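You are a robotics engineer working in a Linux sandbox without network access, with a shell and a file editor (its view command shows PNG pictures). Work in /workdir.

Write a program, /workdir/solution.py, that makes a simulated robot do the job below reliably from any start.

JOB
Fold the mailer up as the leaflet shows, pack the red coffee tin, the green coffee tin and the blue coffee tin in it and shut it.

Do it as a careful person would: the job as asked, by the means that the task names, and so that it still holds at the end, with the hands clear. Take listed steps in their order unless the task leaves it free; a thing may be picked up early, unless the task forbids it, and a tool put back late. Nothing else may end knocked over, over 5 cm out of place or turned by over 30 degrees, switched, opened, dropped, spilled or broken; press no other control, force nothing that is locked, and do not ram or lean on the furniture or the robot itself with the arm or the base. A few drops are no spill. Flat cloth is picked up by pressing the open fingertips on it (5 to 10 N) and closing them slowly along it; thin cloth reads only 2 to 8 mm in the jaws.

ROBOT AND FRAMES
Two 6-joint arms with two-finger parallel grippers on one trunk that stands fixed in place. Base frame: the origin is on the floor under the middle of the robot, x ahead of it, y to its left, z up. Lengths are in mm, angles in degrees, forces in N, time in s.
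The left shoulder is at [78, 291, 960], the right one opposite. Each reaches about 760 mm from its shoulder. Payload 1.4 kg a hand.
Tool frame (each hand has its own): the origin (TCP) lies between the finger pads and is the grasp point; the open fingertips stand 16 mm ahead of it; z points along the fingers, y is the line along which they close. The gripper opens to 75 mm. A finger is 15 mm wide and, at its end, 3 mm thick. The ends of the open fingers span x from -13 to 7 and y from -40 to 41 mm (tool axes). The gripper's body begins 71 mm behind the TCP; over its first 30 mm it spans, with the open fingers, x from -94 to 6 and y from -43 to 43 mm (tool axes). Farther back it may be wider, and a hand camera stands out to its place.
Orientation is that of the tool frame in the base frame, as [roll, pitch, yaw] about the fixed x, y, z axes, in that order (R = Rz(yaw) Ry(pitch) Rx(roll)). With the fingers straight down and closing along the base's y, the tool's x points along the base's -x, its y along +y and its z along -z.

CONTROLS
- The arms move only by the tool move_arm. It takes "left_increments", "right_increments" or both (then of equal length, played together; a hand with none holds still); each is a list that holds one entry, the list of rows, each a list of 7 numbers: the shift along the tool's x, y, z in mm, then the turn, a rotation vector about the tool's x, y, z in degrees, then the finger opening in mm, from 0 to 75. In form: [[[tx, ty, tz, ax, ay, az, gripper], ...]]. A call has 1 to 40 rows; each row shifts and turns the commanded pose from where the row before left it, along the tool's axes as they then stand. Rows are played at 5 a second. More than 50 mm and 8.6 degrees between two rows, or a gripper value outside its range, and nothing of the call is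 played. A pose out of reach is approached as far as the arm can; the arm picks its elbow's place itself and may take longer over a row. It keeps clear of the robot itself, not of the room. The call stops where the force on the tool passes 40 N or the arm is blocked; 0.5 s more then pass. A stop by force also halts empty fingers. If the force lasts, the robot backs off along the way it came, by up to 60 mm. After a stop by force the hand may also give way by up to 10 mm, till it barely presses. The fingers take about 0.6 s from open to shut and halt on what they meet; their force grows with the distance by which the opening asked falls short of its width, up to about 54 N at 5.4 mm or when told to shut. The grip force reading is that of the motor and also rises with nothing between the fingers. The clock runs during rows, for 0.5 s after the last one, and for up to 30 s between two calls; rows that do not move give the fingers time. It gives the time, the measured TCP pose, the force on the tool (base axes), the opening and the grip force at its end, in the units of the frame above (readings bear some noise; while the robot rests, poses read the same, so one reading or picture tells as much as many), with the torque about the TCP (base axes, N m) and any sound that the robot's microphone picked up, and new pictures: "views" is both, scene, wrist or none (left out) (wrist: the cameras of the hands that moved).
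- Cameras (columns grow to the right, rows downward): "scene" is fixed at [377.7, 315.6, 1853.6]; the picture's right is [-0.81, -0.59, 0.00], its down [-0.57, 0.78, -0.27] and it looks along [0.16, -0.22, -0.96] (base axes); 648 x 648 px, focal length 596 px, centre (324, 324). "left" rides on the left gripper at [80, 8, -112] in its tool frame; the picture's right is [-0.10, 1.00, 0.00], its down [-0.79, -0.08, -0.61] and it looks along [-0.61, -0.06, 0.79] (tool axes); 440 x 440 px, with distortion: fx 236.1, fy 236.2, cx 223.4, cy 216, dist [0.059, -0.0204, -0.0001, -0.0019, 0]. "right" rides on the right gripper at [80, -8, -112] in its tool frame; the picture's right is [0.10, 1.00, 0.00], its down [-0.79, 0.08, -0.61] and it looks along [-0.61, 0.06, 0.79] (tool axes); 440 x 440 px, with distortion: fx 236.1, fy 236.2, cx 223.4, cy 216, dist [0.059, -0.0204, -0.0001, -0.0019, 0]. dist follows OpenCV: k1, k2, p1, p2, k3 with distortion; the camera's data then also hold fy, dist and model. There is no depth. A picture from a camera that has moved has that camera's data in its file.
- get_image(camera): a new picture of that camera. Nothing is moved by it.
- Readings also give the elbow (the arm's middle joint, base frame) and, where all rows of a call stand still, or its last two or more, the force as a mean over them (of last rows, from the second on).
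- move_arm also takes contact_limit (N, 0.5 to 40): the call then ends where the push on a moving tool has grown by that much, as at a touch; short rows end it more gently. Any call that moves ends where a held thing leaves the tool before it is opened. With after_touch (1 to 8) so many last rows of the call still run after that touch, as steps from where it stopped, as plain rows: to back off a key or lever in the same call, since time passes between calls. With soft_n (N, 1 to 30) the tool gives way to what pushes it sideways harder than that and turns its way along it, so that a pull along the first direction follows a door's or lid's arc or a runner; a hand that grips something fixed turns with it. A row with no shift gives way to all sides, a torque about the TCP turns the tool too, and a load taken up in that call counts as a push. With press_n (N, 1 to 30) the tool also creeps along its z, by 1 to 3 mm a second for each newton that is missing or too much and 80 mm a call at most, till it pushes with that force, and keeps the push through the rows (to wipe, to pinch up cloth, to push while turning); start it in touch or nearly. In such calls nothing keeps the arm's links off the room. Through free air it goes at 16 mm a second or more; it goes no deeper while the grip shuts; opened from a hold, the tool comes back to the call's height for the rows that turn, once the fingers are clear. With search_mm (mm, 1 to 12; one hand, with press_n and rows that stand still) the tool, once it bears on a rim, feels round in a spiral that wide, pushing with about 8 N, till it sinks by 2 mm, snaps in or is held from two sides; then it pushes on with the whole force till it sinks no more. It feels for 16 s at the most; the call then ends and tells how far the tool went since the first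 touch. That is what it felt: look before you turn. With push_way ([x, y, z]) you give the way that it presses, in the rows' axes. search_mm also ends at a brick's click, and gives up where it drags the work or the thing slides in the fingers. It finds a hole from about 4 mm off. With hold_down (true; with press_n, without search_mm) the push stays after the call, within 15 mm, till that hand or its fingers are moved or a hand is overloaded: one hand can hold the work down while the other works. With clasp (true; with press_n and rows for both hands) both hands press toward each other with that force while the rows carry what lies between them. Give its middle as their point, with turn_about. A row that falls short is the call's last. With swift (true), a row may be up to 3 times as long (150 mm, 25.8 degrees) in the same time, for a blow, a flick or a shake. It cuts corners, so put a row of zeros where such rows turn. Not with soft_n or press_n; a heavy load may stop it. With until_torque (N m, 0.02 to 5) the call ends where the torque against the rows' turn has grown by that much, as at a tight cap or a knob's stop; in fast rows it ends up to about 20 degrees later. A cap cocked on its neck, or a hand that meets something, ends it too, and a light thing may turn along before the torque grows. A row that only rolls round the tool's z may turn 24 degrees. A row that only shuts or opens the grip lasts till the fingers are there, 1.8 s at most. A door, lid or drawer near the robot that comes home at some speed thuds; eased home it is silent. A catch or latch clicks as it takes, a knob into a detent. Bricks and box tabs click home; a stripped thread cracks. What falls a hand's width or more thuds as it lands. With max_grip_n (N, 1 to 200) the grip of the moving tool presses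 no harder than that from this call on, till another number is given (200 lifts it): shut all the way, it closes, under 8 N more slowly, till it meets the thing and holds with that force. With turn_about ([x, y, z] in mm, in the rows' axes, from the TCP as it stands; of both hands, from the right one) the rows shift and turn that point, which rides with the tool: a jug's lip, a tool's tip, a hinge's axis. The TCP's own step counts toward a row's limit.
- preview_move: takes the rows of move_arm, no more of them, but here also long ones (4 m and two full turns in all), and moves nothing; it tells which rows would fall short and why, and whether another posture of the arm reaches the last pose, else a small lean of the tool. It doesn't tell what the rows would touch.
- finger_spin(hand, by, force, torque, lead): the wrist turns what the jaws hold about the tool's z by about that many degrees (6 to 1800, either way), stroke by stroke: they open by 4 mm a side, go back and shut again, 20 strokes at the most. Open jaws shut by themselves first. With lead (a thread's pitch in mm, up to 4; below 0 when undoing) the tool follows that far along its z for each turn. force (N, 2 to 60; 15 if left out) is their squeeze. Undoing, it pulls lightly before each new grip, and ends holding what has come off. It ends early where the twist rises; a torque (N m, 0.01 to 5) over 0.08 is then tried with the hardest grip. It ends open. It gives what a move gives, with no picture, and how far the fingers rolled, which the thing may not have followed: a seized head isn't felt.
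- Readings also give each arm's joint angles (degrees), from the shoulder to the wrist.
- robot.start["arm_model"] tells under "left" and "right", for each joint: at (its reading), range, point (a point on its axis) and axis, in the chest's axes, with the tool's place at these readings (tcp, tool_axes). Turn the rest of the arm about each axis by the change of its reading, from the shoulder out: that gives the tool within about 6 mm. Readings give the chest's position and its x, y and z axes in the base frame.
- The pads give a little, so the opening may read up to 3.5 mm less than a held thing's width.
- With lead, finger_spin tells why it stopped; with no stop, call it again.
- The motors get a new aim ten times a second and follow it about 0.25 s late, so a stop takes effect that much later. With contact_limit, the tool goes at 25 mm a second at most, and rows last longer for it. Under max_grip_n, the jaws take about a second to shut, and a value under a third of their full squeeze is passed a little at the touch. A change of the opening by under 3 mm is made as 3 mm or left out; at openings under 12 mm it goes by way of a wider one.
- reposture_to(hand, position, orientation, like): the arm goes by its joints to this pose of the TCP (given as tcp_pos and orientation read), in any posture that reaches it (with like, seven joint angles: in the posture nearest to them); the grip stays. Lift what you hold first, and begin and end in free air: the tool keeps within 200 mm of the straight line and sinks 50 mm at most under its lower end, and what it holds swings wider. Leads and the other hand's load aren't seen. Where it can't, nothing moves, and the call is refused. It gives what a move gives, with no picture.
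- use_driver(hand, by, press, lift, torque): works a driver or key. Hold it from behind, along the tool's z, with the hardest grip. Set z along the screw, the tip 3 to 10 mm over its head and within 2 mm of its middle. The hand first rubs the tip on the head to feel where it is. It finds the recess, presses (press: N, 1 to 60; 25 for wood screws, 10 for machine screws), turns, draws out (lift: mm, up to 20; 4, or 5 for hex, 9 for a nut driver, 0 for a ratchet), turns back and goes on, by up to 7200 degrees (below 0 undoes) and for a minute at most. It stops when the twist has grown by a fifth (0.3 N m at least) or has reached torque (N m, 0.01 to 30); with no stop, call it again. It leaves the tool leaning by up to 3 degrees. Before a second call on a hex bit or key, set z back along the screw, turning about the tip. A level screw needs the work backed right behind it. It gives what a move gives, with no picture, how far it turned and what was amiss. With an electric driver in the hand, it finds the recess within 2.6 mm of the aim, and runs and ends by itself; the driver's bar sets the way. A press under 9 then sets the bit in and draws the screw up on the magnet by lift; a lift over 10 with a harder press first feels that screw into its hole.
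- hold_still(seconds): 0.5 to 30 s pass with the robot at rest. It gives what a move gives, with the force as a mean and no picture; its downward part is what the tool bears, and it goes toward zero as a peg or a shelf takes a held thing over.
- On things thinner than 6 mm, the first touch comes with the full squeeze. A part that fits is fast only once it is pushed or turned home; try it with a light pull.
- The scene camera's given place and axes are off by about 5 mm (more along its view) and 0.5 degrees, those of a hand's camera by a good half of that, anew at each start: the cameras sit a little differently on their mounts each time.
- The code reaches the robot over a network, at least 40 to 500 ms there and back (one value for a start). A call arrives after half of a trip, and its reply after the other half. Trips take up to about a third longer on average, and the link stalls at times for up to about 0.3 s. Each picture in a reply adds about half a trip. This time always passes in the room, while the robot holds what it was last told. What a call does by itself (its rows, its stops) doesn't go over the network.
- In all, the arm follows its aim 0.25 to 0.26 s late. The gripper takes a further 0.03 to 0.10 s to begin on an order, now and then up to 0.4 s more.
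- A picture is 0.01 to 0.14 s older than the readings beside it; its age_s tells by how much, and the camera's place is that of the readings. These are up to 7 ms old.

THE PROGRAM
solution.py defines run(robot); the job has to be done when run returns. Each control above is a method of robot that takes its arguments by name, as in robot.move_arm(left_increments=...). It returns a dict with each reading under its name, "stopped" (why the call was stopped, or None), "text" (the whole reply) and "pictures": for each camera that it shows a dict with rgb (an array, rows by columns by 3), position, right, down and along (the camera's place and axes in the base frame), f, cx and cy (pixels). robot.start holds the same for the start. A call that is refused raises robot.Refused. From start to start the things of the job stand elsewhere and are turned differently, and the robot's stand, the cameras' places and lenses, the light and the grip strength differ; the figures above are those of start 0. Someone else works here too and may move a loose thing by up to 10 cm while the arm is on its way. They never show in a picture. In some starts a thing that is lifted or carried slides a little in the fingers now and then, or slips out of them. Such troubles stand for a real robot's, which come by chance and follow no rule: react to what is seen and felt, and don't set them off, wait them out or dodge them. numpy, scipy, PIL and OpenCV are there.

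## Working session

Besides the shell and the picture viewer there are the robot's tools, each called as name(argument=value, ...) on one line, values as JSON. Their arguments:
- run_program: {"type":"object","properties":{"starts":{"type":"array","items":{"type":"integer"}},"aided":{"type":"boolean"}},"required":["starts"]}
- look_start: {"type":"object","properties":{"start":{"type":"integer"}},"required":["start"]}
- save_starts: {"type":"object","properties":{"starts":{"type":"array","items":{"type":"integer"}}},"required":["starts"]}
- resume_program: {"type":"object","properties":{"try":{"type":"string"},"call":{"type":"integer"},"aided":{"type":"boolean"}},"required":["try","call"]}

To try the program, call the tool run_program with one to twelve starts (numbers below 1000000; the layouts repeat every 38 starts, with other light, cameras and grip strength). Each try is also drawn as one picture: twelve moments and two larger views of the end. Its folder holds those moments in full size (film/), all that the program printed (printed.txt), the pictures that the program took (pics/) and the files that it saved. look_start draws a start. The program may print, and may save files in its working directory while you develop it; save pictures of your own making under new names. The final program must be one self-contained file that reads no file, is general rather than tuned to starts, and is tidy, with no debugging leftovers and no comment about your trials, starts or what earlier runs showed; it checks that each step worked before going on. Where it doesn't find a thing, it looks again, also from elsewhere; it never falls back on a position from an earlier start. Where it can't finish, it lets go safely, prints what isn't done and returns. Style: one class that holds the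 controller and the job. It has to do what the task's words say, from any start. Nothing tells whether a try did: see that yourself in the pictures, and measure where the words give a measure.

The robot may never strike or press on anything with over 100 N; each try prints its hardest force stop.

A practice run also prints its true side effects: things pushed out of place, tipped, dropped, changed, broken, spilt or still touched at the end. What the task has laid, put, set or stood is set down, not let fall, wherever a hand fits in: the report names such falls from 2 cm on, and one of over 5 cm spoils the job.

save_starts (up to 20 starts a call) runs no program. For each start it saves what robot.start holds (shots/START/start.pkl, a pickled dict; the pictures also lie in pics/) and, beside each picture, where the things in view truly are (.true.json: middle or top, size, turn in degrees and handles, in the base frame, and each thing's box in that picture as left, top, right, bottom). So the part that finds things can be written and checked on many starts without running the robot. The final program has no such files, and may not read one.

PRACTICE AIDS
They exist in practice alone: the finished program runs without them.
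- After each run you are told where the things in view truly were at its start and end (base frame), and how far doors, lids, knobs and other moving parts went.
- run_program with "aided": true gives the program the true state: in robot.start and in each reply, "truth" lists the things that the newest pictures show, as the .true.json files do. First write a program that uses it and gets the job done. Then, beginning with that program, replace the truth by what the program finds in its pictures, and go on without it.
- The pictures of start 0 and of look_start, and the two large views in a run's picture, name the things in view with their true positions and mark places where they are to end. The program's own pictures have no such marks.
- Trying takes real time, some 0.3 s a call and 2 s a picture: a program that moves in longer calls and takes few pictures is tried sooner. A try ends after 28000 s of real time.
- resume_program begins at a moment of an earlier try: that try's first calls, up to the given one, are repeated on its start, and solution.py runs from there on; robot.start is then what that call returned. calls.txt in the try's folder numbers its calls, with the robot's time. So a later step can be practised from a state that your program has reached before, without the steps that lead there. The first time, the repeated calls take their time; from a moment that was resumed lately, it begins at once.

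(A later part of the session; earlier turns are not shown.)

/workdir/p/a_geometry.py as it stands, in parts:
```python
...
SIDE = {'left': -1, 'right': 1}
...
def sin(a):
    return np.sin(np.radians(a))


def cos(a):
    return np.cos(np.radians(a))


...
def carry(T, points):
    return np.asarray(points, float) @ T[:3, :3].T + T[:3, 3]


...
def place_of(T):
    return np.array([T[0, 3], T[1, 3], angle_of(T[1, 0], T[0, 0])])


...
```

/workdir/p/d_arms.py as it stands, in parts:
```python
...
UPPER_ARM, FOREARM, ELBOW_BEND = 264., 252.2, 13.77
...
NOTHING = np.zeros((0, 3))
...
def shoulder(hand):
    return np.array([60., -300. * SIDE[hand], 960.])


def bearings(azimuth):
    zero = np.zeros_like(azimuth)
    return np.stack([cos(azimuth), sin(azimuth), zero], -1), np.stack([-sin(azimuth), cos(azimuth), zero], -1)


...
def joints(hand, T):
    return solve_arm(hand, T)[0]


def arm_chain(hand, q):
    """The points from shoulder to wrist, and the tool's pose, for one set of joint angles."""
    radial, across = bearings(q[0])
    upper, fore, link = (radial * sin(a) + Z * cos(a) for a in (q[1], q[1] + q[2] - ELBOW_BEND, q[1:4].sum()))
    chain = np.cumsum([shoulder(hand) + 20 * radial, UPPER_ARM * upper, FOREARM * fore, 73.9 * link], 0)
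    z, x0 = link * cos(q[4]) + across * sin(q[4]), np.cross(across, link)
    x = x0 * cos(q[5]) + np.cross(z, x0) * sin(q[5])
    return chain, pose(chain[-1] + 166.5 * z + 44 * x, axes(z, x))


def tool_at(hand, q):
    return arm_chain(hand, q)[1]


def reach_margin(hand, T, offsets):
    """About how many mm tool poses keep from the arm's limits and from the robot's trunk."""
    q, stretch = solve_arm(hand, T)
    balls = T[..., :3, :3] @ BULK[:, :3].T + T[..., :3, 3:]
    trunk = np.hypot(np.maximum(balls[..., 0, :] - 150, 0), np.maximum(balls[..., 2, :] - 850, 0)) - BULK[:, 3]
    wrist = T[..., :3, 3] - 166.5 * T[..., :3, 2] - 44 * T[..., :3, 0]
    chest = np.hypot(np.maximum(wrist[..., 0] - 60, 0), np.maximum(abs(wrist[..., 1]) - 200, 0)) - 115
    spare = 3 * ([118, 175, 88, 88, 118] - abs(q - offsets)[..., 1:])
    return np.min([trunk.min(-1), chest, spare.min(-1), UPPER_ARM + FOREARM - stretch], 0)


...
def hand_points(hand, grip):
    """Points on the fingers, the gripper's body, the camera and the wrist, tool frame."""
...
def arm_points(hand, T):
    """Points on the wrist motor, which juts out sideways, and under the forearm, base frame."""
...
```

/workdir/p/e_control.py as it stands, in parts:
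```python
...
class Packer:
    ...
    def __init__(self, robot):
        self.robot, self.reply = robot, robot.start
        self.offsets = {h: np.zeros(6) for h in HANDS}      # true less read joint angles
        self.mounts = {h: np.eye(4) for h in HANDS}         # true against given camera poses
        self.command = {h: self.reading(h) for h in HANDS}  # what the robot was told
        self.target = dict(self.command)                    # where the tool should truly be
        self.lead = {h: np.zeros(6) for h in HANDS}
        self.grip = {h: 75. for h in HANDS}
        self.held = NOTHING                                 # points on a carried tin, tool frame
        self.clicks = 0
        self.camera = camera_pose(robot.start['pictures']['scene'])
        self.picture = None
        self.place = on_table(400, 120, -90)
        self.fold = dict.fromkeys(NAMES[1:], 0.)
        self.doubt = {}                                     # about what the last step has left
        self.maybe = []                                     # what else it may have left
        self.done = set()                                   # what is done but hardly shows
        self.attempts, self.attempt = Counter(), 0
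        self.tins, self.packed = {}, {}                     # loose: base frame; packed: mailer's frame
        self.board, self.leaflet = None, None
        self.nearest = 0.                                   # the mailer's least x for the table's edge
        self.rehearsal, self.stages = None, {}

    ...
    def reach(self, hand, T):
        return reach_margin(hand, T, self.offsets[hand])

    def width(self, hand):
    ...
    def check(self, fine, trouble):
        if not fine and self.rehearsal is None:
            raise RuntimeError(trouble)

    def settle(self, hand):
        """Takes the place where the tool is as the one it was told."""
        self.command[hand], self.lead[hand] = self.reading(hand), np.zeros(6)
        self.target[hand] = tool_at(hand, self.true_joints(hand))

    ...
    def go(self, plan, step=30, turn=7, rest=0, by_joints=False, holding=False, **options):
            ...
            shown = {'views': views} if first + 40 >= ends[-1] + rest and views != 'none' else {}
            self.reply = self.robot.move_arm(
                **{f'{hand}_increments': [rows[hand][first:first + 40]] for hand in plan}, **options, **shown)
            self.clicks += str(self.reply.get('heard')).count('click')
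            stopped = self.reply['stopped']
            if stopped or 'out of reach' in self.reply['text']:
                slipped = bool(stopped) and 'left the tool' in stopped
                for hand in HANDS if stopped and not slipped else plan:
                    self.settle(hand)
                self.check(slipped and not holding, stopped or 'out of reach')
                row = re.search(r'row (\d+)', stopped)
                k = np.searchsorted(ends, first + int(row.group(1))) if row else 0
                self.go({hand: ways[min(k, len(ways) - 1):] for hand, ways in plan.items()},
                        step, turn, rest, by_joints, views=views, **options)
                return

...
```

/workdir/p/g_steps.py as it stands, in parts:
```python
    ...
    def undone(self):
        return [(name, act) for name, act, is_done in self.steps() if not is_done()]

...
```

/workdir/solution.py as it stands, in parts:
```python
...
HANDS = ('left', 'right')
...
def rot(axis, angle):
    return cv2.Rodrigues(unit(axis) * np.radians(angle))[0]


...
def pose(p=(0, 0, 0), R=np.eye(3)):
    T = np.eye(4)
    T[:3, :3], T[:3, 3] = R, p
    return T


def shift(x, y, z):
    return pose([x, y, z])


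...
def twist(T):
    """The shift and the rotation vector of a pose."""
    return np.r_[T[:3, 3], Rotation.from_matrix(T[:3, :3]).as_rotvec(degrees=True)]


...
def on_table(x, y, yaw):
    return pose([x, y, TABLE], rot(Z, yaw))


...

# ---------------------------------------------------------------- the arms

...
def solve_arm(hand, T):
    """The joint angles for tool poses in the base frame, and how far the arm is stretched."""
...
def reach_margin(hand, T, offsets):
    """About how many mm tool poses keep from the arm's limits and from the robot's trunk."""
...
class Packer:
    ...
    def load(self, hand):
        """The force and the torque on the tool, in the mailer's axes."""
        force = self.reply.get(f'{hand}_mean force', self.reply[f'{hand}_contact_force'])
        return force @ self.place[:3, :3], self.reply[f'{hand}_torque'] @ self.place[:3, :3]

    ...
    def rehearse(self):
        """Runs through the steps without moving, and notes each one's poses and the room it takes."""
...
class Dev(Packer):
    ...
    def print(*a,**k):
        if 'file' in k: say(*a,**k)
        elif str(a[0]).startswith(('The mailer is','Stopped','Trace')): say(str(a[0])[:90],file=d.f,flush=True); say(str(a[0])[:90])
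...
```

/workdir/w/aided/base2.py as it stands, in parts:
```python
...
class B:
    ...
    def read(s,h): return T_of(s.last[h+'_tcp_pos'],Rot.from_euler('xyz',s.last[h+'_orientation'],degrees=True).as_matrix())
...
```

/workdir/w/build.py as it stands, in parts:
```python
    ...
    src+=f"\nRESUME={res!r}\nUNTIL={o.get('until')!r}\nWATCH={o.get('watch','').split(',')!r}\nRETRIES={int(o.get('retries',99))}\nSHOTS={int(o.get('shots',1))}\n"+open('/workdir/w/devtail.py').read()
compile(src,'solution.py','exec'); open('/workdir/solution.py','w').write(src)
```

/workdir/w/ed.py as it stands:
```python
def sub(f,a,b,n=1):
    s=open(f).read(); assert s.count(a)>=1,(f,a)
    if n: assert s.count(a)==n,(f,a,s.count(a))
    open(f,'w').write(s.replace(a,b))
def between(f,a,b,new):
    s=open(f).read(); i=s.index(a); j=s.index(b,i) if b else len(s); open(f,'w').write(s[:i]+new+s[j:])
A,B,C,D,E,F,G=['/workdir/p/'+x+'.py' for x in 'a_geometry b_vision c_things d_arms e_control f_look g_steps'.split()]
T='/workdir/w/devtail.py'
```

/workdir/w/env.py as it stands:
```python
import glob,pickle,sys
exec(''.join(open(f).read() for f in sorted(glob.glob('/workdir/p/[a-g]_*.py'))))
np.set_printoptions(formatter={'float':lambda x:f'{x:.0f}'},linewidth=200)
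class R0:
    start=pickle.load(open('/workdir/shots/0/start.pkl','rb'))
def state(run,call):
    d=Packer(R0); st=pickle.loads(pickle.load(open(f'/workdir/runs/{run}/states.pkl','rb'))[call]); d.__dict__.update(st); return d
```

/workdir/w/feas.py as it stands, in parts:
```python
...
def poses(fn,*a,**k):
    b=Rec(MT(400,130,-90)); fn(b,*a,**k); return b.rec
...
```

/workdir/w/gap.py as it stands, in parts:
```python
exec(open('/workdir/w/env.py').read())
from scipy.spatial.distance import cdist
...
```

```bash
cd /workdir; cp solution.py w/solution_059.py; cat > w/mkprobe.py <<'EOF'
exec(open('/workdir/w/env.py').read())
d=state('059_start59',max(pickle.load(open('/workdir/runs/059_start59/states.pkl','rb')).keys()))
d.rehearse()
rng=np.random.default_rng(1)
items=[]
names=list(d.stages)
while len(items)<500:
    name=names[rng.integers(len(names))]; poses,_=d.stages[name]
    hand=HANDS[rng.integers(2)]
    if not len(poses[hand]): continue
    T=poses[hand][rng.integers(len(poses[hand]))]
    if rng.random()<.3: T=T@pose((0,0,0),rot(rng.normal(size=3),rng.uniform(0,30)))
    y,yaw=rng.uniform(0,300),rng.uniform(-115,-55)
    Ts=np.array([on_table(x,y,yaw)@T for x in np.arange(460,200,-5.)])
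    m=reach_margin(hand,Ts,np.zeros(6))
    q,stretch=solve_arm(hand,Ts)
    spare=(3*([118,175,88,88,118]-abs(q)[...,1:])).min(-1)
    ok=np.nonzero(m>35)[0]
    if not len(ok): continue
    k=ok[-1]
    if k+14>=len(Ts) or spare[k:k+14].min()<5: continue
    if m[k+13]>-5: continue
    items.append((hand,Ts[k].round(4).tolist()))
src=''.join(open(f).read() for f in sorted(glob.glob('/workdir/p/[a-d]_*.py')))
src=src[:src.index('# ---------------------------------------------------------------- the arms')]
src+=f'''
ITEMS={items!r}
def run(robot):
    import pickle
    out=[]; rep=robot.start
    def reading(hand):
        return pose(rep[f'{{hand}}_tcp_pos'],Rotation.from_euler('xyz',rep[f'{{hand}}_orientation'],degrees=True).as_matrix())
    for hand,T in ITEMS:
        T=np.array(T); A=reading(hand); up=shift(0,0,120)@T
        rows=[[*map(float,twist(inv(A)@up)),75.],[*map(float,twist(inv(up)@T)),75.]]
        step=T[:3,:3].T@[-3,0,0]
        rows+=[[*map(float,step),0,0,0,75.]]*36
        try: r=robot.preview_move(**{{f'{{hand}}_increments':[rows]}}); out.append((hand,T,r['text']))
        except robot.Refused as e: out.append((hand,T,'refused '+str(e)))
    pickle.dump((out,{{k:v for k,v in rep.items() if k!='pictures'}}),open('probe.pkl','wb'))
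    print(out[0][2][:600])
'''
open('/workdir/solution.py','w').write(src)
EOF
python3 w/mkprobe.py; wc solution.py
```

```text
  545 11849 96718 solution.py
```

run_program(starts=[0])

```text
start 0: the program ran to its end; ended at 43 s after 500 calls; force stops 0; side effects: none; picture: runs/060_start0/film.png
truly, at the start (base frame, mm): mailer middle [409.0, 267.0, 741.0], turned -108.0 degrees; coffee tin middle [682.0, -241.0, 768.0], turned -139.0 degrees; mailer inside top [413.0, 266.0, 743.0], turned -108.0 degrees; coffee tin middle [609.0, -180.0, 768.0], turned -130.0 degrees; coffee tin middle [536.0, -119.0, 768.0], turned -121.0 degrees; mailer right front ear middle [275.0, 169.0, 741.0], turned to -0.0 degrees (shut 90.0, open 0.0); mailer right outer wall middle [366.0, 134.0, 741.0], turned to 0.0 degrees (shut 90.0, open 0.0); mailer right wall top middle [355.0, 101.0, 741.0], turned to 0.0 degrees (shut 90.0, open 0.0); mailer right inner wall middle [344.0, 68.0, 741.0], turned to 0.0 degrees (shut 90.0, open 0.0); mailer front wall middle [316.0, 297.0, 741.0], turned to 0.0 degrees (shut 90.0, open 0.0); mailer right back ear middle [459.0, 109.0, 741.0], turned to 0.0 degrees (shut 90.0, open 0.0); mailer back wall middle [502.0, 237.0, 741.0], turned to -0.0 degrees (shut 90.0, open 0.0); mailer right lid wing middle [558.0, 92.0, 741.0], turned to 0.0 degrees (shut 90.0, open 0.0); mailer left front ear middle [358.0, 425.0, 741.0], turned to -0.0 degrees (shut 90.0, open 0.0); mailer left outer wall middle [452.0, 400.0, 741.0], turned to 0.0 degrees (shut 90.0, open 0.0); mailer lid middle [594.0, 207.0, 741.0], turned to 0.0 degrees (shut 90.0, open 0.0)
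truly, at the end (base frame, mm): mailer middle [409.0, 267.0, 741.0], turned -108.0 degrees; coffee tin middle [682.0, -241.0, 768.0], turned -139.0 degrees; mailer inside top [413.0, 266.0, 743.0], turned -108.0 degrees; coffee tin middle [609.0, -180.0, 768.0], turned -130.0 degrees; coffee tin middle [536.0, -119.0, 768.0], turned -121.0 degrees; mailer right front ear middle [275.0, 169.0, 741.0], turned to -0.0 degrees (shut 90.0, open 0.0); mailer right outer wall middle [366.0, 134.0, 741.0], turned to 0.0 degrees (shut 90.0, open 0.0); mailer right wall top middle [355.0, 101.0, 741.0], turned to 0.0 degrees (shut 90.0, open 0.0); mailer right inner wall middle [344.0, 68.0, 741.0], turned to 0.0 degrees (shut 90.0, open 0.0); mailer front wall middle [316.0, 297.0, 741.0], turned to 0.0 degrees (shut 90.0, open 0.0); mailer right back ear middle [459.0, 109.0, 741.0], turned to 0.0 degrees (shut 90.0, open 0.0); mailer back wall middle [502.0, 237.0, 741.0], turned to -0.0 degrees (shut 90.0, open 0.0); mailer right lid wing middle [558.0, 92.0, 741.0], turned to 0.0 degrees (shut 90.0, open 0.0); mailer left front ear middle [358.0, 425.0, 741.0], turned to -0.0 degrees (shut 90.0, open 0.0); mailer left outer wall middle [452.0, 400.0, 741.0], turned to 0.0 degrees (shut 90.0, open 0.0); mailer lid middle [594.0, 207.0, 741.0], turned to 0.0 degrees (shut 90.0, open 0.0)
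truly, parts that move: mailer right front ear turns from 90 (shut) to 0 (open) degrees: -0 at the start, -0 to -0 on the way, -0 at the end; mailer right outer wall turns from 90 (shut) to 0 (open) degrees: 0 at the start, 0 to 0 on the way, 0 at the end; mailer right wall top turns from 90 (shut) to 0 (open) degrees: 0 at the start, 0 to 0 on the way, 0 at the end; mailer right inner wall turns from 90 (shut) to 0 (open) degrees: 0 at the start, 0 to 0 on the way, 0 at the end; mailer front wall turns from 90 (shut) to 0 (open) degrees: 0 at the start, 0 to 0 on the way, 0 at the end; mailer right back ear turns from 90 (shut) to 0 (open) degrees: 0 at the start, 0 to 0 on the way, 0 at the end; mailer back wall turns from 90 (shut) to 0 (open) degrees: -0 at the start, -0 to -0 on the way, -0 at the end; mailer right lid wing turns from 90 (shut) to 0 (open) degrees: 0 at the start, 0 to 0 on the way, 0 at the end
right hand would fall short: row 1, 2, 3, 4, 5, 6, 7, 8, 9, 10, 11, 12, 13, 14, 15, 16, 17, 18, 19, 20, 21, 22, 23, 24, 25, 26, 27, 28, 29, 30, 31, 32, 33, 34, 35, 36, 37, 38 (row 1: the arm would meet the other arm; short by 22.0 mm and 4.0 degrees; no clear posture reaches the last pose from here)
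```

```bash
cd /workdir; cat > w/pr.py <<'EOF'
exec(open('/workdir/w/env.py').read())
out,rep=pickle.load(open(sys.argv[1],'rb'))
c=Counter()
for h,T,t in out:
    m=re.search(r'\(row (\d+): ([^;]*);',t)
    c[h,m.group(2) if m else t[:60], (int(m.group(1))>2) if m else None]+=1
for k,v in c.most_common(): print(v,k)
print([t[-200:] for h,T,t in out if 'body' in t][:3])
EOF
python3 w/pr.py runs/060_start0/probe.pkl
```

```text
186 ('right', "the arm would meet the robot's body", True)
171 ('left', "the arm would meet the robot's body", True)
101 ('right', 'the arm would meet the other arm', False)
25 ('right', 'every row is in reach', None)
8 ('right', "the arm would meet the robot's body", False)
5 ('left', 'every row is in reach', None)
3 ('left', "the arm would meet the robot's body", False)
1 ('left', 'joint 4 at its end (1 is at the shoulder)', False)
[" 21, 22, 23, 24, 25, 26, 27, 28, 29, 30, 31, 32, 33, 34, 35, 36, 37, 38 (row 15: the arm would meet the robot's body; short by 3.0 mm and 0.0 degrees; no clear posture reaches the last pose from here)", " 21, 22, 23, 24, 25, 26, 27, 28, 29, 30, 31, 32, 33, 34, 35, 36, 37, 38 (row 2: the arm would meet the robot's body; short by 15.0 mm and 0.0 degrees; no clear posture reaches the last pose from here)", ": the arm would meet the robot's body; short by 5.0 mm and 0.0 degrees; no clear posture reaches the last pose from here; it does with the tool turned by [-14.0, 4.0, 2.0] degrees about the base axes)"]
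```

```bash
cd /workdir; cat > w/pr2.py <<'EOF'
exec(open('/workdir/w/env.py').read())
np.set_printoptions(formatter={'float':lambda x:f'{x:.1f}'},linewidth=200)
out,rep=pickle.load(open('runs/060_start0/probe.pkl','rb'))
D=[]
for h,T,t in out:
    m=re.search(r'\(row (\d+): ([^;]*); short by ([\d.]+)',t)
    if m and 'body' in m.group(2) and int(m.group(1))>2:
        k=int(m.group(1))-2
        D.append((h,shift(-3*k+float(m.group(3)),0,0)@T,float(m.group(3))))
print(len(D),np.percentile([d[2] for d in D],[0,10,50,90,100]))
m=np.array([reach_margin(h,T,np.zeros(6)) for h,T,_ in D]); print(np.percentile(m,[0,2,10,25,50,75,90,98,100]))
pickle.dump(D,open('w/body.pkl','wb'))
for i in np.argsort(-m)[:25]:
    h,T,_=D[i]; q=joints(h,T); ch,_=arm_chain(h,q)
    print(h[0],f'{m[i]:.0f}','tcp',T[:3,3],'wrist',ch[-1],'bend',ch[-2],'cam',carry(T,[85,0,-122]),'q',q.round())
EOF
python3 w/pr2.py
```

```text
357 [3.0 3.0 4.0 6.0 6.0]
[-52.2 -39.1 -16.7 1.7 6.9 14.3 24.8 32.1 38.1]
r 38 tcp [266.9 -19.7 797.4] wrist [217.9 -73.2 953.6] bend [194.7 -106.6 1015.3] cam [279.7 -153.1 861.8] q [55.0 14.0 143.0 -10.0 9.0 -54.0]
r 38 tcp [235.4 8.3 775.1] wrist [238.0 -79.2 923.4] bend [210.8 -112.9 983.3] cam [259.1 -136.1 801.2] q [51.0 22.0 143.0 -21.0 30.0 -41.0]
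r 38 tcp [249.6 -35.9 792.1] wrist [219.2 -101.9 948.2] bend [193.3 -134.2 1009.4] cam [261.8 -175.6 841.5] q [51.0 11.0 149.0 -14.0 17.0 -49.0]
r 37 tcp [248.1 8.6 804.6] wrist [212.5 -38.3 966.4] bend [193.8 -70.3 1030.4] cam [262.7 -123.1 872.0] q [60.0 16.0 134.0 -0.0 8.0 -47.0]
r 37 tcp [234.8 11.7 775.1] wrist [236.5 -75.8 923.4] bend [209.3 -110.3 982.8] cam [257.0 -133.0 801.2] q [52.0 22.0 143.0 -22.0 29.0 -40.0]
l 34 tcp [219.8 179.7 798.7] wrist [238.7 264.2 947.5] bend [240.4 263.9 1021.4] cam [251.8 322.5 824.8] q [-11.0 3.0 154.0 24.0 -45.0 92.0]
r 33 tcp [239.8 3.3 775.6] wrist [226.3 -67.4 932.1] bend [201.9 -101.5 992.9] cam [247.1 -139.1 817.9] q [54.0 20.0 142.0 -17.0 19.0 -37.0]
r 32 tcp [266.6 -16.6 788.8] wrist [210.5 -63.0 944.9] bend [188.2 -98.1 1006.0] cam [262.6 -150.3 853.8] q [58.0 17.0 142.0 -13.0 3.0 -46.0]
r 31 tcp [264.9 89.3 788.8] wrist [206.7 45.6 944.9] bend [190.5 7.5 1006.1] cam [254.6 -44.0 853.8] q [67.0 31.0 118.0 -3.0 -4.0 -36.0]
r 31 tcp [248.5 9.0 796.5] wrist [208.7 -60.7 948.9] bend [184.0 -100.5 1006.0] cam [246.6 -133.3 839.7] q [58.0 16.0 143.0 -19.0 10.0 -38.0]
r 30 tcp [221.8 35.4 838.0] wrist [205.4 -3.5 1004.9] bend [192.9 -29.0 1073.1] cam [270.1 -82.6 914.4] q [64.0 16.0 122.0 20.0 13.0 -55.0]
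r 30 tcp [214.3 58.3 844.4] wrist [204.7 39.0 1015.3] bend [195.5 17.4 1085.4] cam [243.7 -59.9 929.7] q [67.0 23.0 109.0 30.0 9.0 -40.0]
r 30 tcp [224.7 7.5 798.7] wrist [240.9 -120.2 913.1] bend [199.4 -161.4 958.2] cam [213.2 -139.7 780.9] q [45.0 24.0 154.0 -50.0 41.0 -14.0]
l 29 tcp [224.9 106.9 774.9] wrist [241.4 197.4 920.5] bend [213.7 213.0 987.2] cam [206.5 252.2 800.5] q [-30.0 12.0 158.0 -16.0 -40.0 37.0]
r 29 tcp [232.9 73.4 798.7] wrist [222.7 -16.8 945.0] bend [197.6 -60.6 999.0] cam [237.5 -73.5 821.8] q [60.0 24.0 134.0 -20.0 19.0 -27.0]
l 29 tcp [236.1 187.5 798.7] wrist [211.8 231.1 963.5] bend [187.4 242.2 1032.3] cam [219.4 321.3 861.3] q [-24.0 -11.0 162.0 7.0 -23.0 60.0]
l 29 tcp [229.5 235.5 798.7] wrist [225.6 323.1 946.9] bend [231.9 323.9 1020.6] cam [220.0 381.8 823.9] q [8.0 1.0 157.0 27.0 -45.0 96.0]
l 28 tcp [231.5 214.3 798.7] wrist [223.6 300.5 947.5] bend [217.1 300.5 1021.1] cam [218.1 360.0 824.8] q [0.0 -3.0 160.0 18.0 -45.0 83.0]
l 28 tcp [230.9 104.1 798.7] wrist [223.8 190.4 947.5] bend [191.4 212.1 1010.2] cam [218.9 250.0 824.8] q [-34.0 1.0 161.0 -14.0 -34.0 42.0]
l 28 tcp [229.9 189.1 798.7] wrist [224.3 275.5 947.5] bend [209.2 277.8 1019.8] cam [220.4 335.2 824.8] q [-8.0 -4.0 162.0 10.0 -44.0 73.0]
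l 28 tcp [235.3 83.7 798.7] wrist [219.9 168.9 947.5] bend [185.3 197.3 1006.3] cam [209.4 227.7 824.8] q [-39.0 3.0 160.0 -21.0 -27.0 31.0]
r 28 tcp [263.0 -18.2 788.8] wrist [202.6 -58.9 944.9] bend [181.4 -94.7 1006.0] cam [245.8 -150.9 853.8] q [59.0 16.0 143.0 -13.0 -1.0 -40.0]
l 28 tcp [234.7 260.0 798.7] wrist [220.1 345.4 947.5] bend [227.8 347.6 1021.0] cam [210.1 404.3 824.8] q [16.0 1.0 156.0 29.0 -45.0 99.0]
r 28 tcp [245.5 58.4 797.8] wrist [204.6 -1.7 953.9] bend [184.9 -42.3 1012.5] cam [234.4 -81.4 847.2] q [64.0 23.0 130.0 -11.0 4.0 -30.0]
r 27 tcp [255.5 101.4 801.3] wrist [202.3 58.9 959.5] bend [187.5 21.5 1021.4] cam [246.2 -31.5 867.2] q [68.0 31.0 114.0 2.0 -3.0 -34.0]
```

```bash
cd /workdir; cat > w/pr3.py <<'EOF'
exec(open('/workdir/w/env.py').read())
import matplotlib; matplotlib.use('Agg'); import matplotlib.pyplot as plt
D=pickle.load(open('w/body.pkl','rb'))
fig,ax=plt.subplots(2,2,figsize=(13,10))
P=[]
for h,T,_ in D:
    hp=carry(T,hand_points(h,75)); ap=arm_points(h,T)[:16]
    for k,p in enumerate((hp,ap)):
        i=p[:,0].argmin(); P.append((k,*p[i],hp[:,0].min()<ap[:,0].min()))
P=np.array(P)
for k in (0,1):
    s=P[(P[:,0]==k)]
    ax[k,0].scatter(s[:,1],s[:,3],c=abs(s[:,2]),s=12); ax[k,0].set_title('x z '+('hand','motor')[k]); ax[k,0].grid()
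    ax[k,1].scatter(s[:,1],abs(s[:,2]),c=s[:,3],s=12); ax[k,1].set_title('x |y|'); ax[k,1].grid()
plt.tight_layout(); plt.savefig('w/m.png',dpi=70)
EOF
python3 w/pr3.py
```

```text
Traceback (most recent call last):
  File "/workdir/w/pr3.py", line 2, in <module>
    import matplotlib; matplotlib.use('Agg'); import matplotlib.pyplot as plt
    ^^^^^^^^^^^^^^^^^
ModuleNotFoundError: No module named 'matplotlib'
```

```bash
cd /workdir; cat > w/pr3.py <<'EOF'
exec(open('/workdir/w/env.py').read())
D=pickle.load(open('w/body.pkl','rb'))
img=np.full((700,1400,3),255,np.uint8)
def put(o,x,y,c): cv2.circle(img,(int(o+(x-50)*2.2),int(y)),3,c,-1)
for o in (0,700):
    for x in range(50,351,50): cv2.line(img,(int(o+(x-50)*2.2),0),(int(o+(x-50)*2.2),700),(220,220,220)); cv2.putText(img,str(x),(int(o+(x-50)*2.2),690),0,.4,(0,0,0))
for z in range(750,1100,50): cv2.putText(img,str(z),(0,int(680-(z-740)*1.8)),0,.4,(0,0,0))
for y in range(0,400,50): cv2.putText(img,str(y),(700,int(680-y*1.5)),0,.4,(0,0,0))
for h,T,_ in D:
    hp=carry(T,hand_points(h,75)); ap=arm_points(h,T)[:16]
    for p,c in ((hp,(255,0,0)),(ap,(0,0,255))):
        x,y,z=p[p[:,0].argmin()]
        put(0,x,680-(z-740)*1.8,c); put(700,x,680-abs(y)*1.5,c)
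cv2.imwrite('w/m.png',img)
EOF
python3 w/pr3.py
```

```text
(no output)
```

View /workdir/w/m.png

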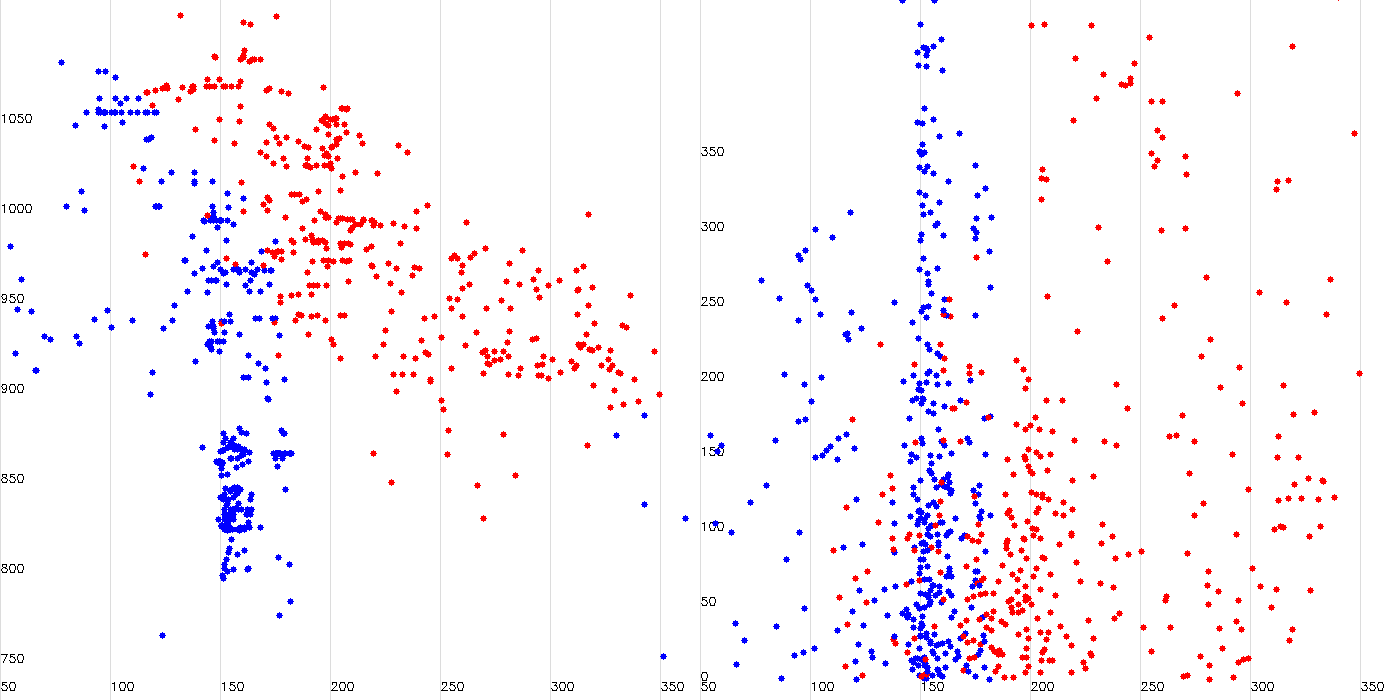

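```bash
cd /workdir; cat > w/pr4.py <<'EOF'
exec(open('/workdir/w/env.py').read())
np.set_printoptions(formatter={'float':lambda x:f'{x:.0f}'},linewidth=200)
D=pickle.load(open('w/body.pkl','rb'))
Ts=np.array([T for _,T,_ in D]); S=np.array([SIDE[h] for h,_,_ in D])
def marg(x,detail=False):
    z0=x[0]; B=x[1:].reshape(-1,4)
    loc=B[None,:,:3]*np.stack([S*0+1,S,S*0+1],-1)[:,None]
    balls=np.einsum('nij,nkj->nki',Ts[:,:3,:3],loc)+Ts[:,None,:3,3]
    d=np.hypot(np.maximum(balls[...,0]-150,0),np.maximum(balls[...,2]-z0,0))+np.minimum(np.maximum(balls[...,0]-150,balls[...,2]-z0),0)-B[:,3]
    return d if detail else d.min(1)
for z0 in (900,950,1000):
  B0=np.array([[85,-8,-122,25],[-44,0,-166,40],[-10,30,-90,22],[-10,-30,-90,22],[-75,30,-90,22],[-75,-30,-90,22],[0,0,10,12.],[-44,0,-205,35]],float)
  x0=np.r_[z0,B0.ravel()]
  r=least_squares(lambda x:np.r_[marg(x),(x-x0)/30],x0,loss='cauchy',f_scale=3,diff_step=None,x_scale=10)
  m=marg(r.x); print(z0,r.cost,r.x[0]); print(np.c_[r.x[1:].reshape(-1,4),np.bincount(marg(r.x,1).argmin(1),minlength=len(B0))]); print(np.percentile(m,[0,2,5,10,25,50,75,90,95,98,100]))
for i in np.argsort(-abs(m))[:22]:
    h,T,_=D[i]; q=joints(h,T); ch,_=arm_chain(h,q)
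    print(h[0],f'{m[i]:.0f}',marg(r.x,1)[i].argmin(),'tcp',T[:3,3],'wrist',ch[-1],'cam',carry(T,[85,0,-122]),'q',q.round())
EOF
python3 w/pr4.py
```

```text
900 368.4544988974279 850.3602089921495
[[86 -9 -120 30 161]
 [-45 -2 -167 39 0]
 [-8 29 -53 51 114]
 [-56 -24 -50 87 14]
 [-80 40 -59 40 28]
 [-75 -30 -90 22 0]
 [11 35 23 22 40]
 [-44 0 -204 34 0]]
[-33 -4 -2 -1 -1 -0 1 2 2 6 26]
950 411.450770467816 851.1132992405403
[[86 -9 -120 31 163]
 [-44 -0 -166 40 0]
 [-3 40 -55 39 98]
 [-19 -2 -45 75 26]
 [-80 42 -60 38 31]
 [-75 -30 -90 22 0]
 [11 37 24 20 39]
 [-44 0 -205 35 0]]
[-33 -11 -2 -2 -1 -0 1 2 2 3 22]
1000 373.88595514831866 850.3922787130435
[[86 -9 -120 30 162]
 [-80 43 -60 38 29]
 [-8 30 -53 50 115]
 [-47 -32 -50 75 11]
 [-75 30 -90 22 0]
 [-75 -30 -90 22 0]
 [11 35 23 22 40]
 [-44 0 -205 35 0]]
[-33 -4 -2 -1 -1 -0 1 2 2 6 26]
r -33 0 tcp [275 176 752] wrist [248 11 796] cam [148 104 783] q [59 66 120 -81 6 87]
l 26 2 tcp [221 175 883] wrist [155 195 1041] cam [130 280 937] q [-48 -38 157 26 8 15]
r -17 6 tcp [158 -125 876] wrist [135 -159 1043] cam [35 -164 949] q [62 -29 151 34 -13 50]
r -15 6 tcp [162 48 876] wrist [170 17 1045] cam [55 14 972] q [71 14 113 37 -7 63]
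r -10 0 tcp [213 -107 881] wrist [130 -193 1006] cam [112 -216 873] q [57 -44 172 -6 -9 4]
l 9 6 tcp [199 244 906] wrist [142 287 1063] cam [176 378 966] q [-9 -56 155 57 -26 80]
l 8 6 tcp [204 141 883] wrist [157 169 1046] cam [119 248 941] q [-54 -31 153 26 6 5]
l -7 0 tcp [245 338 793] wrist [189 342 956] cam [162 439 863] q [18 -18 169 7 -22 77]
l 7 6 tcp [173 128 876] wrist [152 123 1046] cam [52 100 957] q [-63 -13 140 48 21 -75]
l 6 6 tcp [201 149 883] wrist [139 177 1041] cam [125 265 937] q [-57 -37 157 25 10 13]
l 6 2 tcp [209 211 863] wrist [159 239 1026] cam [167 337 931] q [-31 -44 162 34 -11 49]
r 6 2 tcp [214 58 844] wrist [205 39 1015] cam [244 -60 930] q [67 23 109 30 9 -40]
l 6 2 tcp [211 137 863] wrist [157 161 1025] cam [161 259 930] q [-55 -26 155 20 4 26]
r -6 1 tcp [236 -3 867] wrist [130 2 1002] cam [234 -85 991] q [77 13 125 24 -25 -61]
l 6 2 tcp [210 193 863] wrist [158 221 1025] cam [168 319 930] q [-39 -41 161 30 -6 43]
l 5 2 tcp [207 71 863] wrist [148 77 1025] cam [121 171 930] q [-68 -6 141 20 19 -3]
r 5 2 tcp [222 35 838] wrist [205 -4 1005] cam [270 -83 914] q [64 16 122 20 13 -55]
l -5 0 tcp [216 164 852] wrist [163 233 1000] cam [144 291 878] q [-33 -43 170 10 -16 24]
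l -4 0 tcp [268 379 756] wrist [302 462 903] cam [177 427 864] q [34 33 126 35 -25 30]
l -3 0 tcp [322 355 877] wrist [200 410 984] cam [174 358 861] q [38 -16 166 -21 -47 5]
r 3 1 tcp [245 58 798] wrist [205 -2 954] cam [234 -81 847] q [64 23 130 -11 4 -30]
r 3 1 tcp [245 5 796] wrist [202 -53 953] cam [229 -134 846] q [60 15 142 -15 5 -32]
```

```bash
cd /workdir; cat > w/pr5.py <<'EOF'
exec(open('/workdir/w/env.py').read())
np.set_printoptions(formatter={'float':lambda x:f'{x:.0f}'},linewidth=200)
D=pickle.load(open('w/body.pkl','rb'))
Ts=np.array([T for _,T,_ in D]); S=np.array([SIDE[h] for h,_,_ in D])
def marg(x,detail=False):
    B=x.reshape(-1,4); B=np.r_[B,B*[1,-1,1,1]]
    balls=np.einsum('nij,kj->nki',Ts[:,:3,:3],B[:,:3])+Ts[:,None,:3,3]
    d=np.hypot(np.maximum(balls[...,0]-150,0),np.maximum(balls[...,2]-850,0))-B[:,3]
    return d if detail else d.min(1)
best=None
rng=np.random.default_rng(0)
for k in range(12):
  B0=np.array([[85,0,-122,30],[-10,30,-55,50],[-70,30,-60,45],[5,35,20,20.],[-50,0,-110,55]],float)+rng.normal(0,8,(5,4))
  x0=B0.ravel()
  r=least_squares(lambda x:np.r_[marg(x),(x-x0)/30],x0,loss='cauchy',f_scale=3,x_scale=10)
  if best is None or r.cost<best.cost: best=r
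r=best; m=marg(r.x); print(r.cost); print(np.c_[r.x.reshape(-1,4),np.bincount(marg(r.x,1).argmin(1)%5,minlength=5)]); print(np.percentile(m,[0,2,5,10,25,50,75,90,95,98,100]))
EOF
python3 w/pr5.py
```

```text
24.915415278646243
[[120 -21 -137 0 144]
 [-22 24 -38 49 6]
 [-83 46 -60 34 22]
 [166 137 48 0 185]
 [-44 -4 -83 55 0]]
[-4 -0 -0 -0 -0 -0 -0 -0 0 0 3]
```

```bash
cd /workdir; sed -i 's/np.maximum(balls\[...,2\]-850,0))-B/np.maximum(balls[...,2]-850,0))+np.minimum(np.maximum(balls[...,0]-150,balls[...,2]-850),0)-B/' w/pr5.py; python3 w/pr5.py
```

```text
666.5242974170872
[[102 2 -124 15 166]
 [-4 43 -53 37 111]
 [-78 48 -60 33 29]
 [-5 33 2 31 49]
 [-97 0 -95 63 2]]
[-33 -4 -3 -2 -1 -0 1 4 7 11 22]
```

```bash
cd /workdir; python3 - <<'EOF'
exec(open('w/ed.py').read())
between(D,'def arm_chain','def tool_at','''def arm_chain(hand, q):
    """The points from shoulder to wrist, and the tool's pose, for joint angles."""
    _, q2, q3, q4, q5, q6 = np.moveaxis(q[..., None], -2, 0)
    radial, across = bearings(q[..., 0])
    upper, fore, link = (radial * sin(a) + Z * cos(a) for a in (q2, q2 + q3 - ELBOW_BEND, q2 + q3 + q4))
    chain = np.cumsum([shoulder(hand) + 20 * radial, UPPER_ARM * upper, FOREARM * fore, 73.9 * link], 0)
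    z, x0 = link * cos(q5) + across * sin(q5), np.cross(across, link)
    x = x0 * cos(q6) + np.cross(z, x0) * sin(q6)
    T = np.tile(np.eye(4), (*z.shape[:-1], 1, 1))
    T[..., :3, :] = np.stack([x, np.cross(z, x), z, chain[-1] + 166.5 * z + 44 * x], -1)
    return chain, T


''')
between(D,'BULK = ','RAISE =','''BULK = np.array([[86, 0, -120, 32], [-44, 0, -166, 40], [-4, 43, -53, 38], [-4, -43, -53, 38], [-78, 48, -60, 34],
                 [-78, -48, -60, 34], [0, 33, 5, 28], [0, -33, 5, 28.]])   # balls round a hand
''')
sub(D,'''    q, stretch = solve_arm(hand, T)
    balls''','''    q, stretch = solve_arm(hand, T)
    T = tool_at(hand, q - offsets)
    balls''')
sub(E,'''        return reach_margin(hand, T, self.offsets[hand])
''','''        refused = [norm((T - A) * [50, 50, 50, 1], axis=(-2, -1)) - 20 for A in self.refused[hand]]
        return np.min([reach_margin(hand, T, self.offsets[hand]), *refused], 0)
''')
sub(E,'''        self.held = NOTHING                                 #''','''        self.refused = {h: [] for h in HANDS}               # poses past which an arm did not get
        self.held = NOTHING                                 #''')
sub(E,'''                    self.settle(hand)
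                self.check(slipped''','''                    self.settle(hand)
                    if f'{hand} hand out of reach' in self.reply['text']:
                        self.refused[hand].append(self.target[hand])
                self.check(slipped''')
EOF
cat > w/pr6.py <<'EOF'
exec(open('/workdir/w/env.py').read())
D=pickle.load(open('w/body.pkl','rb'))
m=np.array([reach_margin(h,T,np.zeros(6)) for h,T,_ in D]); print(np.percentile(m,[0,2,10,25,50,75,90,98,100]))
for run in ('059_start59','059_start60','059_start47'):
    S=pickle.load(open(f'runs/{run}/states.pkl','rb'))
    d=state(run,min(S)); d.rehearse()
    for c in sorted(S):
        st=pickle.loads(S[c]); d.__dict__.update(st)
        u=d.undone()
        if u and u[0][0] in d.stages:
            name=u[0][0]; poses,_=d.stages[name]
            print(run[-2:],c,name[:22],place_of(d.place),{h[0]:round(float(d.reach(h,d.place@T).min())) for h,T in poses.items() if len(T)},end=' | ')
    print()
EOF
python3 w/pr6.py | cut -c1-2500; sed -n '/raise the front/,$p' runs/059_start47/log.txt | cut -c1-200 | head -60
```

```text
[-52 -39 -17 -5 -2 -0 2 4 7]
59 124 raise the back wall [379 225 -75] {'l': 23, 'r': 74} | 59 142 crease the back wall [381 224 -76] {'l': 15, 'r': 113} | 59 159 raise the front wall [382 225 -76] {'l': 95, 'r': -21} | 59 187 raise the front wall [382 225 -76] {'l': 95, 'r': -22} | 59 199 raise the front wall [381 225 -77] {'l': 94, 'r': -23} | 59 211 raise the front wall [381 225 -77] {'l': 94, 'r': -23} | 59 223 raise the front wall [381 225 -77] {'l': 94, 'r': -23} | 59 235 raise the front wall [381 225 -77] {'l': 94, 'r': -23} | 59 247 raise the front wall [381 225 -77] {'l': 94, 'r': -23} | 59 259 raise the front wall [381 225 -77] {'l': 94, 'r': -23} | 
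60 144 raise the back wall [341 75 -71] {'l': 32, 'r': 60} | 60 162 crease the back wall [349 73 -75] {'l': 41, 'r': 95} | 60 179 raise the front wall [349 73 -75] {'l': 77, 'r': -34} | 60 195 raise the front wall [403 96 -88] {'l': 141, 'r': 1} | 60 214 fold the right back ea [405 96 -86] {'l': 112, 'r': 92} | 60 228 fold the right front e [407 95 -86] {'l': 112, 'r': 53} | 60 242 fold the left back ear [407 94 -86] {'l': 86, 'r': 142} | 60 256 fold the left front ea [407 95 -86] {'l': 34, 'r': 142} | 60 270 square the back wall [407 95 -86] {'l': 105, 'r': 20} | 60 282 square the front wall [409 94 -86] {'l': 106, 'r': 65} | 60 294 lock the right side [410 94 -86] {'l': 105, 'r': 81} | 60 331 lock the left side [410 91 -87] {'l': 64, 'r': 140} | 60 370 pack the red tin [410 89 -86] {'r': 2} | 60 380 pack the red tin [392 51 -85] {'r': 42} | 60 393 pack the green tin [393 51 -85] {'r': 110} | 60 406 pack the blue tin [393 51 -86] {'r': 63} | 60 419 fold the left wing [398 52 -88] {'l': 39, 'r': 101} | 60 436 fold the left wing [399 50 -89] {'l': 41, 'r': 101} | 60 450 fold the right wing [399 49 -89] {'l': 70, 'r': 44} | 60 467 fold the tuck flap [402 49 -89] {'l': 73, 'r': 25} | 60 483 shut the lid [401 49 -88] {'l': 74, 'r': 20} | 
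47 129 raise the back wall [419 99 -81] {'l': 39, 'r': 105} | 47 147 crease the back wall [422 97 -83] {'l': 24, 'r': 133} | 47 164 raise the front wall [423 97 -83] {'l': 146, 'r': 12} | 47 202 raise the front wall [423 103 -84] {'l': 147, 'r': 10} | 47 215 raise the front wall [424 103 -84] {'l': 148, 'r': 11} | 47 228 raise the front wall [425 102 -84] {'l': 149, 'r': 11} | 47 241 raise the front wall [426 102 -84] {'l': 150, 'r': 12} | 47 254 raise the front wall [427 101 -85] {'l': 151, 'r': 13} | 47 267 raise the front wall [429 101 -85] {'l': 150, 'r': 15} | 47 286 fold the right back ea [435 100 -81] {'l': 128, 'r': 45} | 
== raise the front wall
  confirm @-1,0,-1 BW=93 L=2
 168 pin:5 l [-53 21 13] e [1.7 -0.8 -0.5] F [1.2 -0.3 1.0] w0  | @-1,0,-1 BW=89
 169 pin:6 l [-57 20 0.4] e [-1.9 -2.4 -2.6] F [1.9 3.1 20] w0  | @-1,0,-1
 170 raise_front:12 r [78 -139 6.2] e [-0.6 -0.8 2.2] F [3.5 -4.1 11] w0  | @-1,0,-1
  !! check: stopped in row 6 (right hand): the force on the tool passed its limit at 42 N (the readings are from after the stop); the commanded pose is now the measured one
 171 raise_front:13 r [79 -139 5.6] e [0.0 0.0 0.0] F [0.9 -4.3 7.7] w0  | @1,1,-1
  !! ['stops so far: 1, the hardest at 42 N', 'stopped in row 6 (right hand): the force on the tool passed its limit at 42 N (the readings are from after the stop); the commanded pose is now the measu
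 172 let_go:13 l [-96 -4.9 65] e [-5.4 -7.7 -5.8] F [1.0 1.9 -1.0] w0  | @1,1,-1
 173 let_go:13 r [101 -153 96] e [-0.4 0.2 -2.1] F [-1.8 -0.2 -0.5] w0  | @1,1,-1
# 177 look t=483 [424 96 -83] moved [0.8 0.8 -0.3] agree 0.70/225 | @-0,0,-0  cpu 6
== lift the front edge
 180 lift_edge:22 l [-62 -100 15] e [-1.7 0.3 1.1] F [0.5 -0.5 1.9] w70  | @-0,0,-0
 181 lift_edge:23 l [-65 -135 -0.2] e [-1.4 0.2 -0.2] F [-0.1 1.4 10] w70  | @-0,0,-0
 182 lift_edge:26 l [-71 -68 2.2] e [-4.9 -2.5 -3.4] F [0.9 2.2 22] w70  | @-0,0,-0
  !! check: out of reach
 183 lift_edge:26 l [-74 -70 0.2] e [0.0 0.0 0.0] F [2.2 3.2 20] w70  | @-0,0,-0
  !! ['left hand out of reach, approached as far as the arm can: row 1 (row 1: joint 6 at its end (1 is at the shoulder); short by 1.0 mm and 3.0 degrees)', 'stops so far: 1, the hardest at 42 N']
 184 let_go:13 l [-99 -127 63] e [-18 -18 -15] F [-0.4 -0.1 -1.3] w70  | @-6,-4,-0
# 188 look t=510 [419 101 -83] moved [-5.3 -4.5 0.0] agree 0.69/212 | @-1,1,-0  cpu 3
== lift the front edge
  confirm @-1,1,-0
 191 lift_edge:22 l [-43 -99 15] e [0.3 0.5 0.2] F [-0.1 0.7 0.4] w73  | @-1,1,-0
 192 lift_edge:23 l [-46 -134 1.1] e [0.2 1.5 1.1] F [-1.8 -0.1 13] w73  | @-1,1,-0
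 193 lift_edge:26 l [-51 -64 2.6] e [-4.4 -2.9 -3.9] F [1.1 3.1 20] w73  | @-1,1,-0
 194 lift_edge:26 l [-52 -63 1.9] e [-1.7 0.8 0.3] F [2.7 -2.4 21] w73  | @-1,1,-0
 195 lift_edge:30 l [-52 -57 3.5] e [-1.4 3.4 1.8] F [2.8 -5.2 21] w66  | @-1,1,-0
 196 lift_edge:36 l [-51 -64 4.3] e [1.0 -3.2 2.6] F [-0.4 -4.6 24] w57  | @-1,1,-0 BW=81 FW=58 L=-3 LWG=-10
 197 lift_edge:39 l [-46 -86 32] e [0.8 -1.4 2.3] F [0.0 0.9 -2.1] w73  | @-2,5,-1 BW=79 FW=27 LBE=-32 LWG=-1
 198 lift_edge:40 l [-47 -85 65] e [-0.2 0.2 0.7] F [0.3 2.0 -1.6] w73  | @-2,5,-1 L=-2
# 202 look t=541 [423 103 -84] moved [-1.4 4.6 -0.9] agree 0.71/239 | @-0,0,-0 WRONG LWG:22/0 cpu 3
== raise the front wall
 206 pin:5 l [-55 22 15] e [-0.2 0.0 0.5] F [-0.8 0.8 0.9] w0  | @-0,0,-0
 207 pin:6 l [-58 21 -0.9] e [-3.0 -1.4 -3.9] F [0.7 1.0 21] w0  | @-0,0,-0 BW=82
 208 raise_front:12 r [79 -139 5.9] e [0.2 -0.8 1.9] F [4.6 -5.6 15] w0  | @-0,0,-0
  !! check: stopped in row 7 (right hand): the force on the tool passed its limit at 42 N (the readings are from after the stop); the commanded pose is now the measured one
 209 raise_front:13 r [80 -139 5.8] e [0.0 0.0 0.0] F [1.5 -4.0 6.8] w0  | @1,1,-0
  !! ['stops so far: 2, the hardest at 42 N', 'stopped in row 7 (right hand): the force on the tool passed its limit at 42 N (the readings are from after the stop); the commanded pose is now the measu
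 210 let_go:13 l [-82 5.0 87] e [-4.8 -8.3 -7.9] F [0.9 0.1 -2.2] w0  | @1,1,-0
 211 let_go:13 r [102 -152 96] e [0.1 1.3 -2.3] F [-2.0 1.2 -1.7] w0  | @1,1,-0
# 215 look t=578 [424 103 -84] moved [0.7 1.0 -0.1] agree 0.72/233 | @-0,0,-0 WRONG LWG:22/0 cpu 6
== raise the front wall
 219 pin:5 l [-55 22 15] e [0.2 -0.4 0.6] F [0.3 -0.4 1.6] w0  | @-0,0,-0
 220 pin:6 l [-56 20 0.5] e [-1.0 -2.0 -2.5] F [1.6 3.9 21] w0  | @-0,0,-0
 221 raise_front:12 r [79 -138 6.5] e [0.0 0.1 2.5] F [4.3 -4.8 8.7] w0  | @-0,0,-0
  !! check: stopped in row 5 (right hand): the force on the tool passed its limit at 42 N (the readings are from after the stop); the commanded pose is now the measured one
 222 raise_front:13 r [80 -139 5.9] e [0.0 0.0 0.0] F [0.9 -2.4 6.1] w0  | @0,1,-0
  !! ['stops so far: 3, the hardest at 42 N', 'stopped in row 5 (right hand): the force on the tool passed its limit at 42 N (the readings are from after the stop); the commanded pose is now the measu
 223 let_go:13 l [-81 2.7 89] e [-4.4 -8.4 -6.2] F [0.4 0.3 -0.7] w0  | @0,1,-0
 224 let_go:13 r [104 -152 96] e [1.4 1.1 -1.9] F [-1.0 0.7 -1.2] w0  | @0,1,-0
# 228 look t=617 [425 102 -84] moved [0.5 0.8 -0.2] agree 0.72/237 | @-0,0,-0 WRONG LWG:9/0 cpu 6
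== raise the front wall
 232 pin:5 l [-54 22 16] e [0.8 -0.5 1.7] F [-0.7 -0.2 1.6] w0  | @-0,0,-0
 233 pin:6 l [-57 20 0.1] e [-2.1 -1.6 -2.9] F [1.5 2.2 21] w0  | @-0,0,-0
 234 raise_front:12 r [80 -138 6.0] e [1.2 -0.0 2.0] F [5.1 -5.8 13] w0  | @-0,0,-0
  !! check: stopped in row 7 (right hand): the force on the tool passed its limit at 41 N (the readings are from after the stop); the commanded pose is now the measured one
 235 raise_front:13 r [81 -138 5.7] e [0.0 0.0 0.0] F [-0.2 -2.9 6.9] w0  | @-0,2,-0
  !! ['stops so far: 4, the hardest at 42 N', 'stopped in row 7 (right hand): the force on the tool passed its limit at 41 N (the readings are from after the stop); the commanded pose is now the measu
 236 let_go:13 l [-82 4.8 88] e [-4.9 -7.0 -7.1] F [-0.3 0.7 -1.5] w0  | @-0,1,-0
 237 let_go:13 r [105 -152 95] e [2.1 0.6 -3.5] F [-0.8 0.1 -1.6] w0  | @-0,1,-0
```

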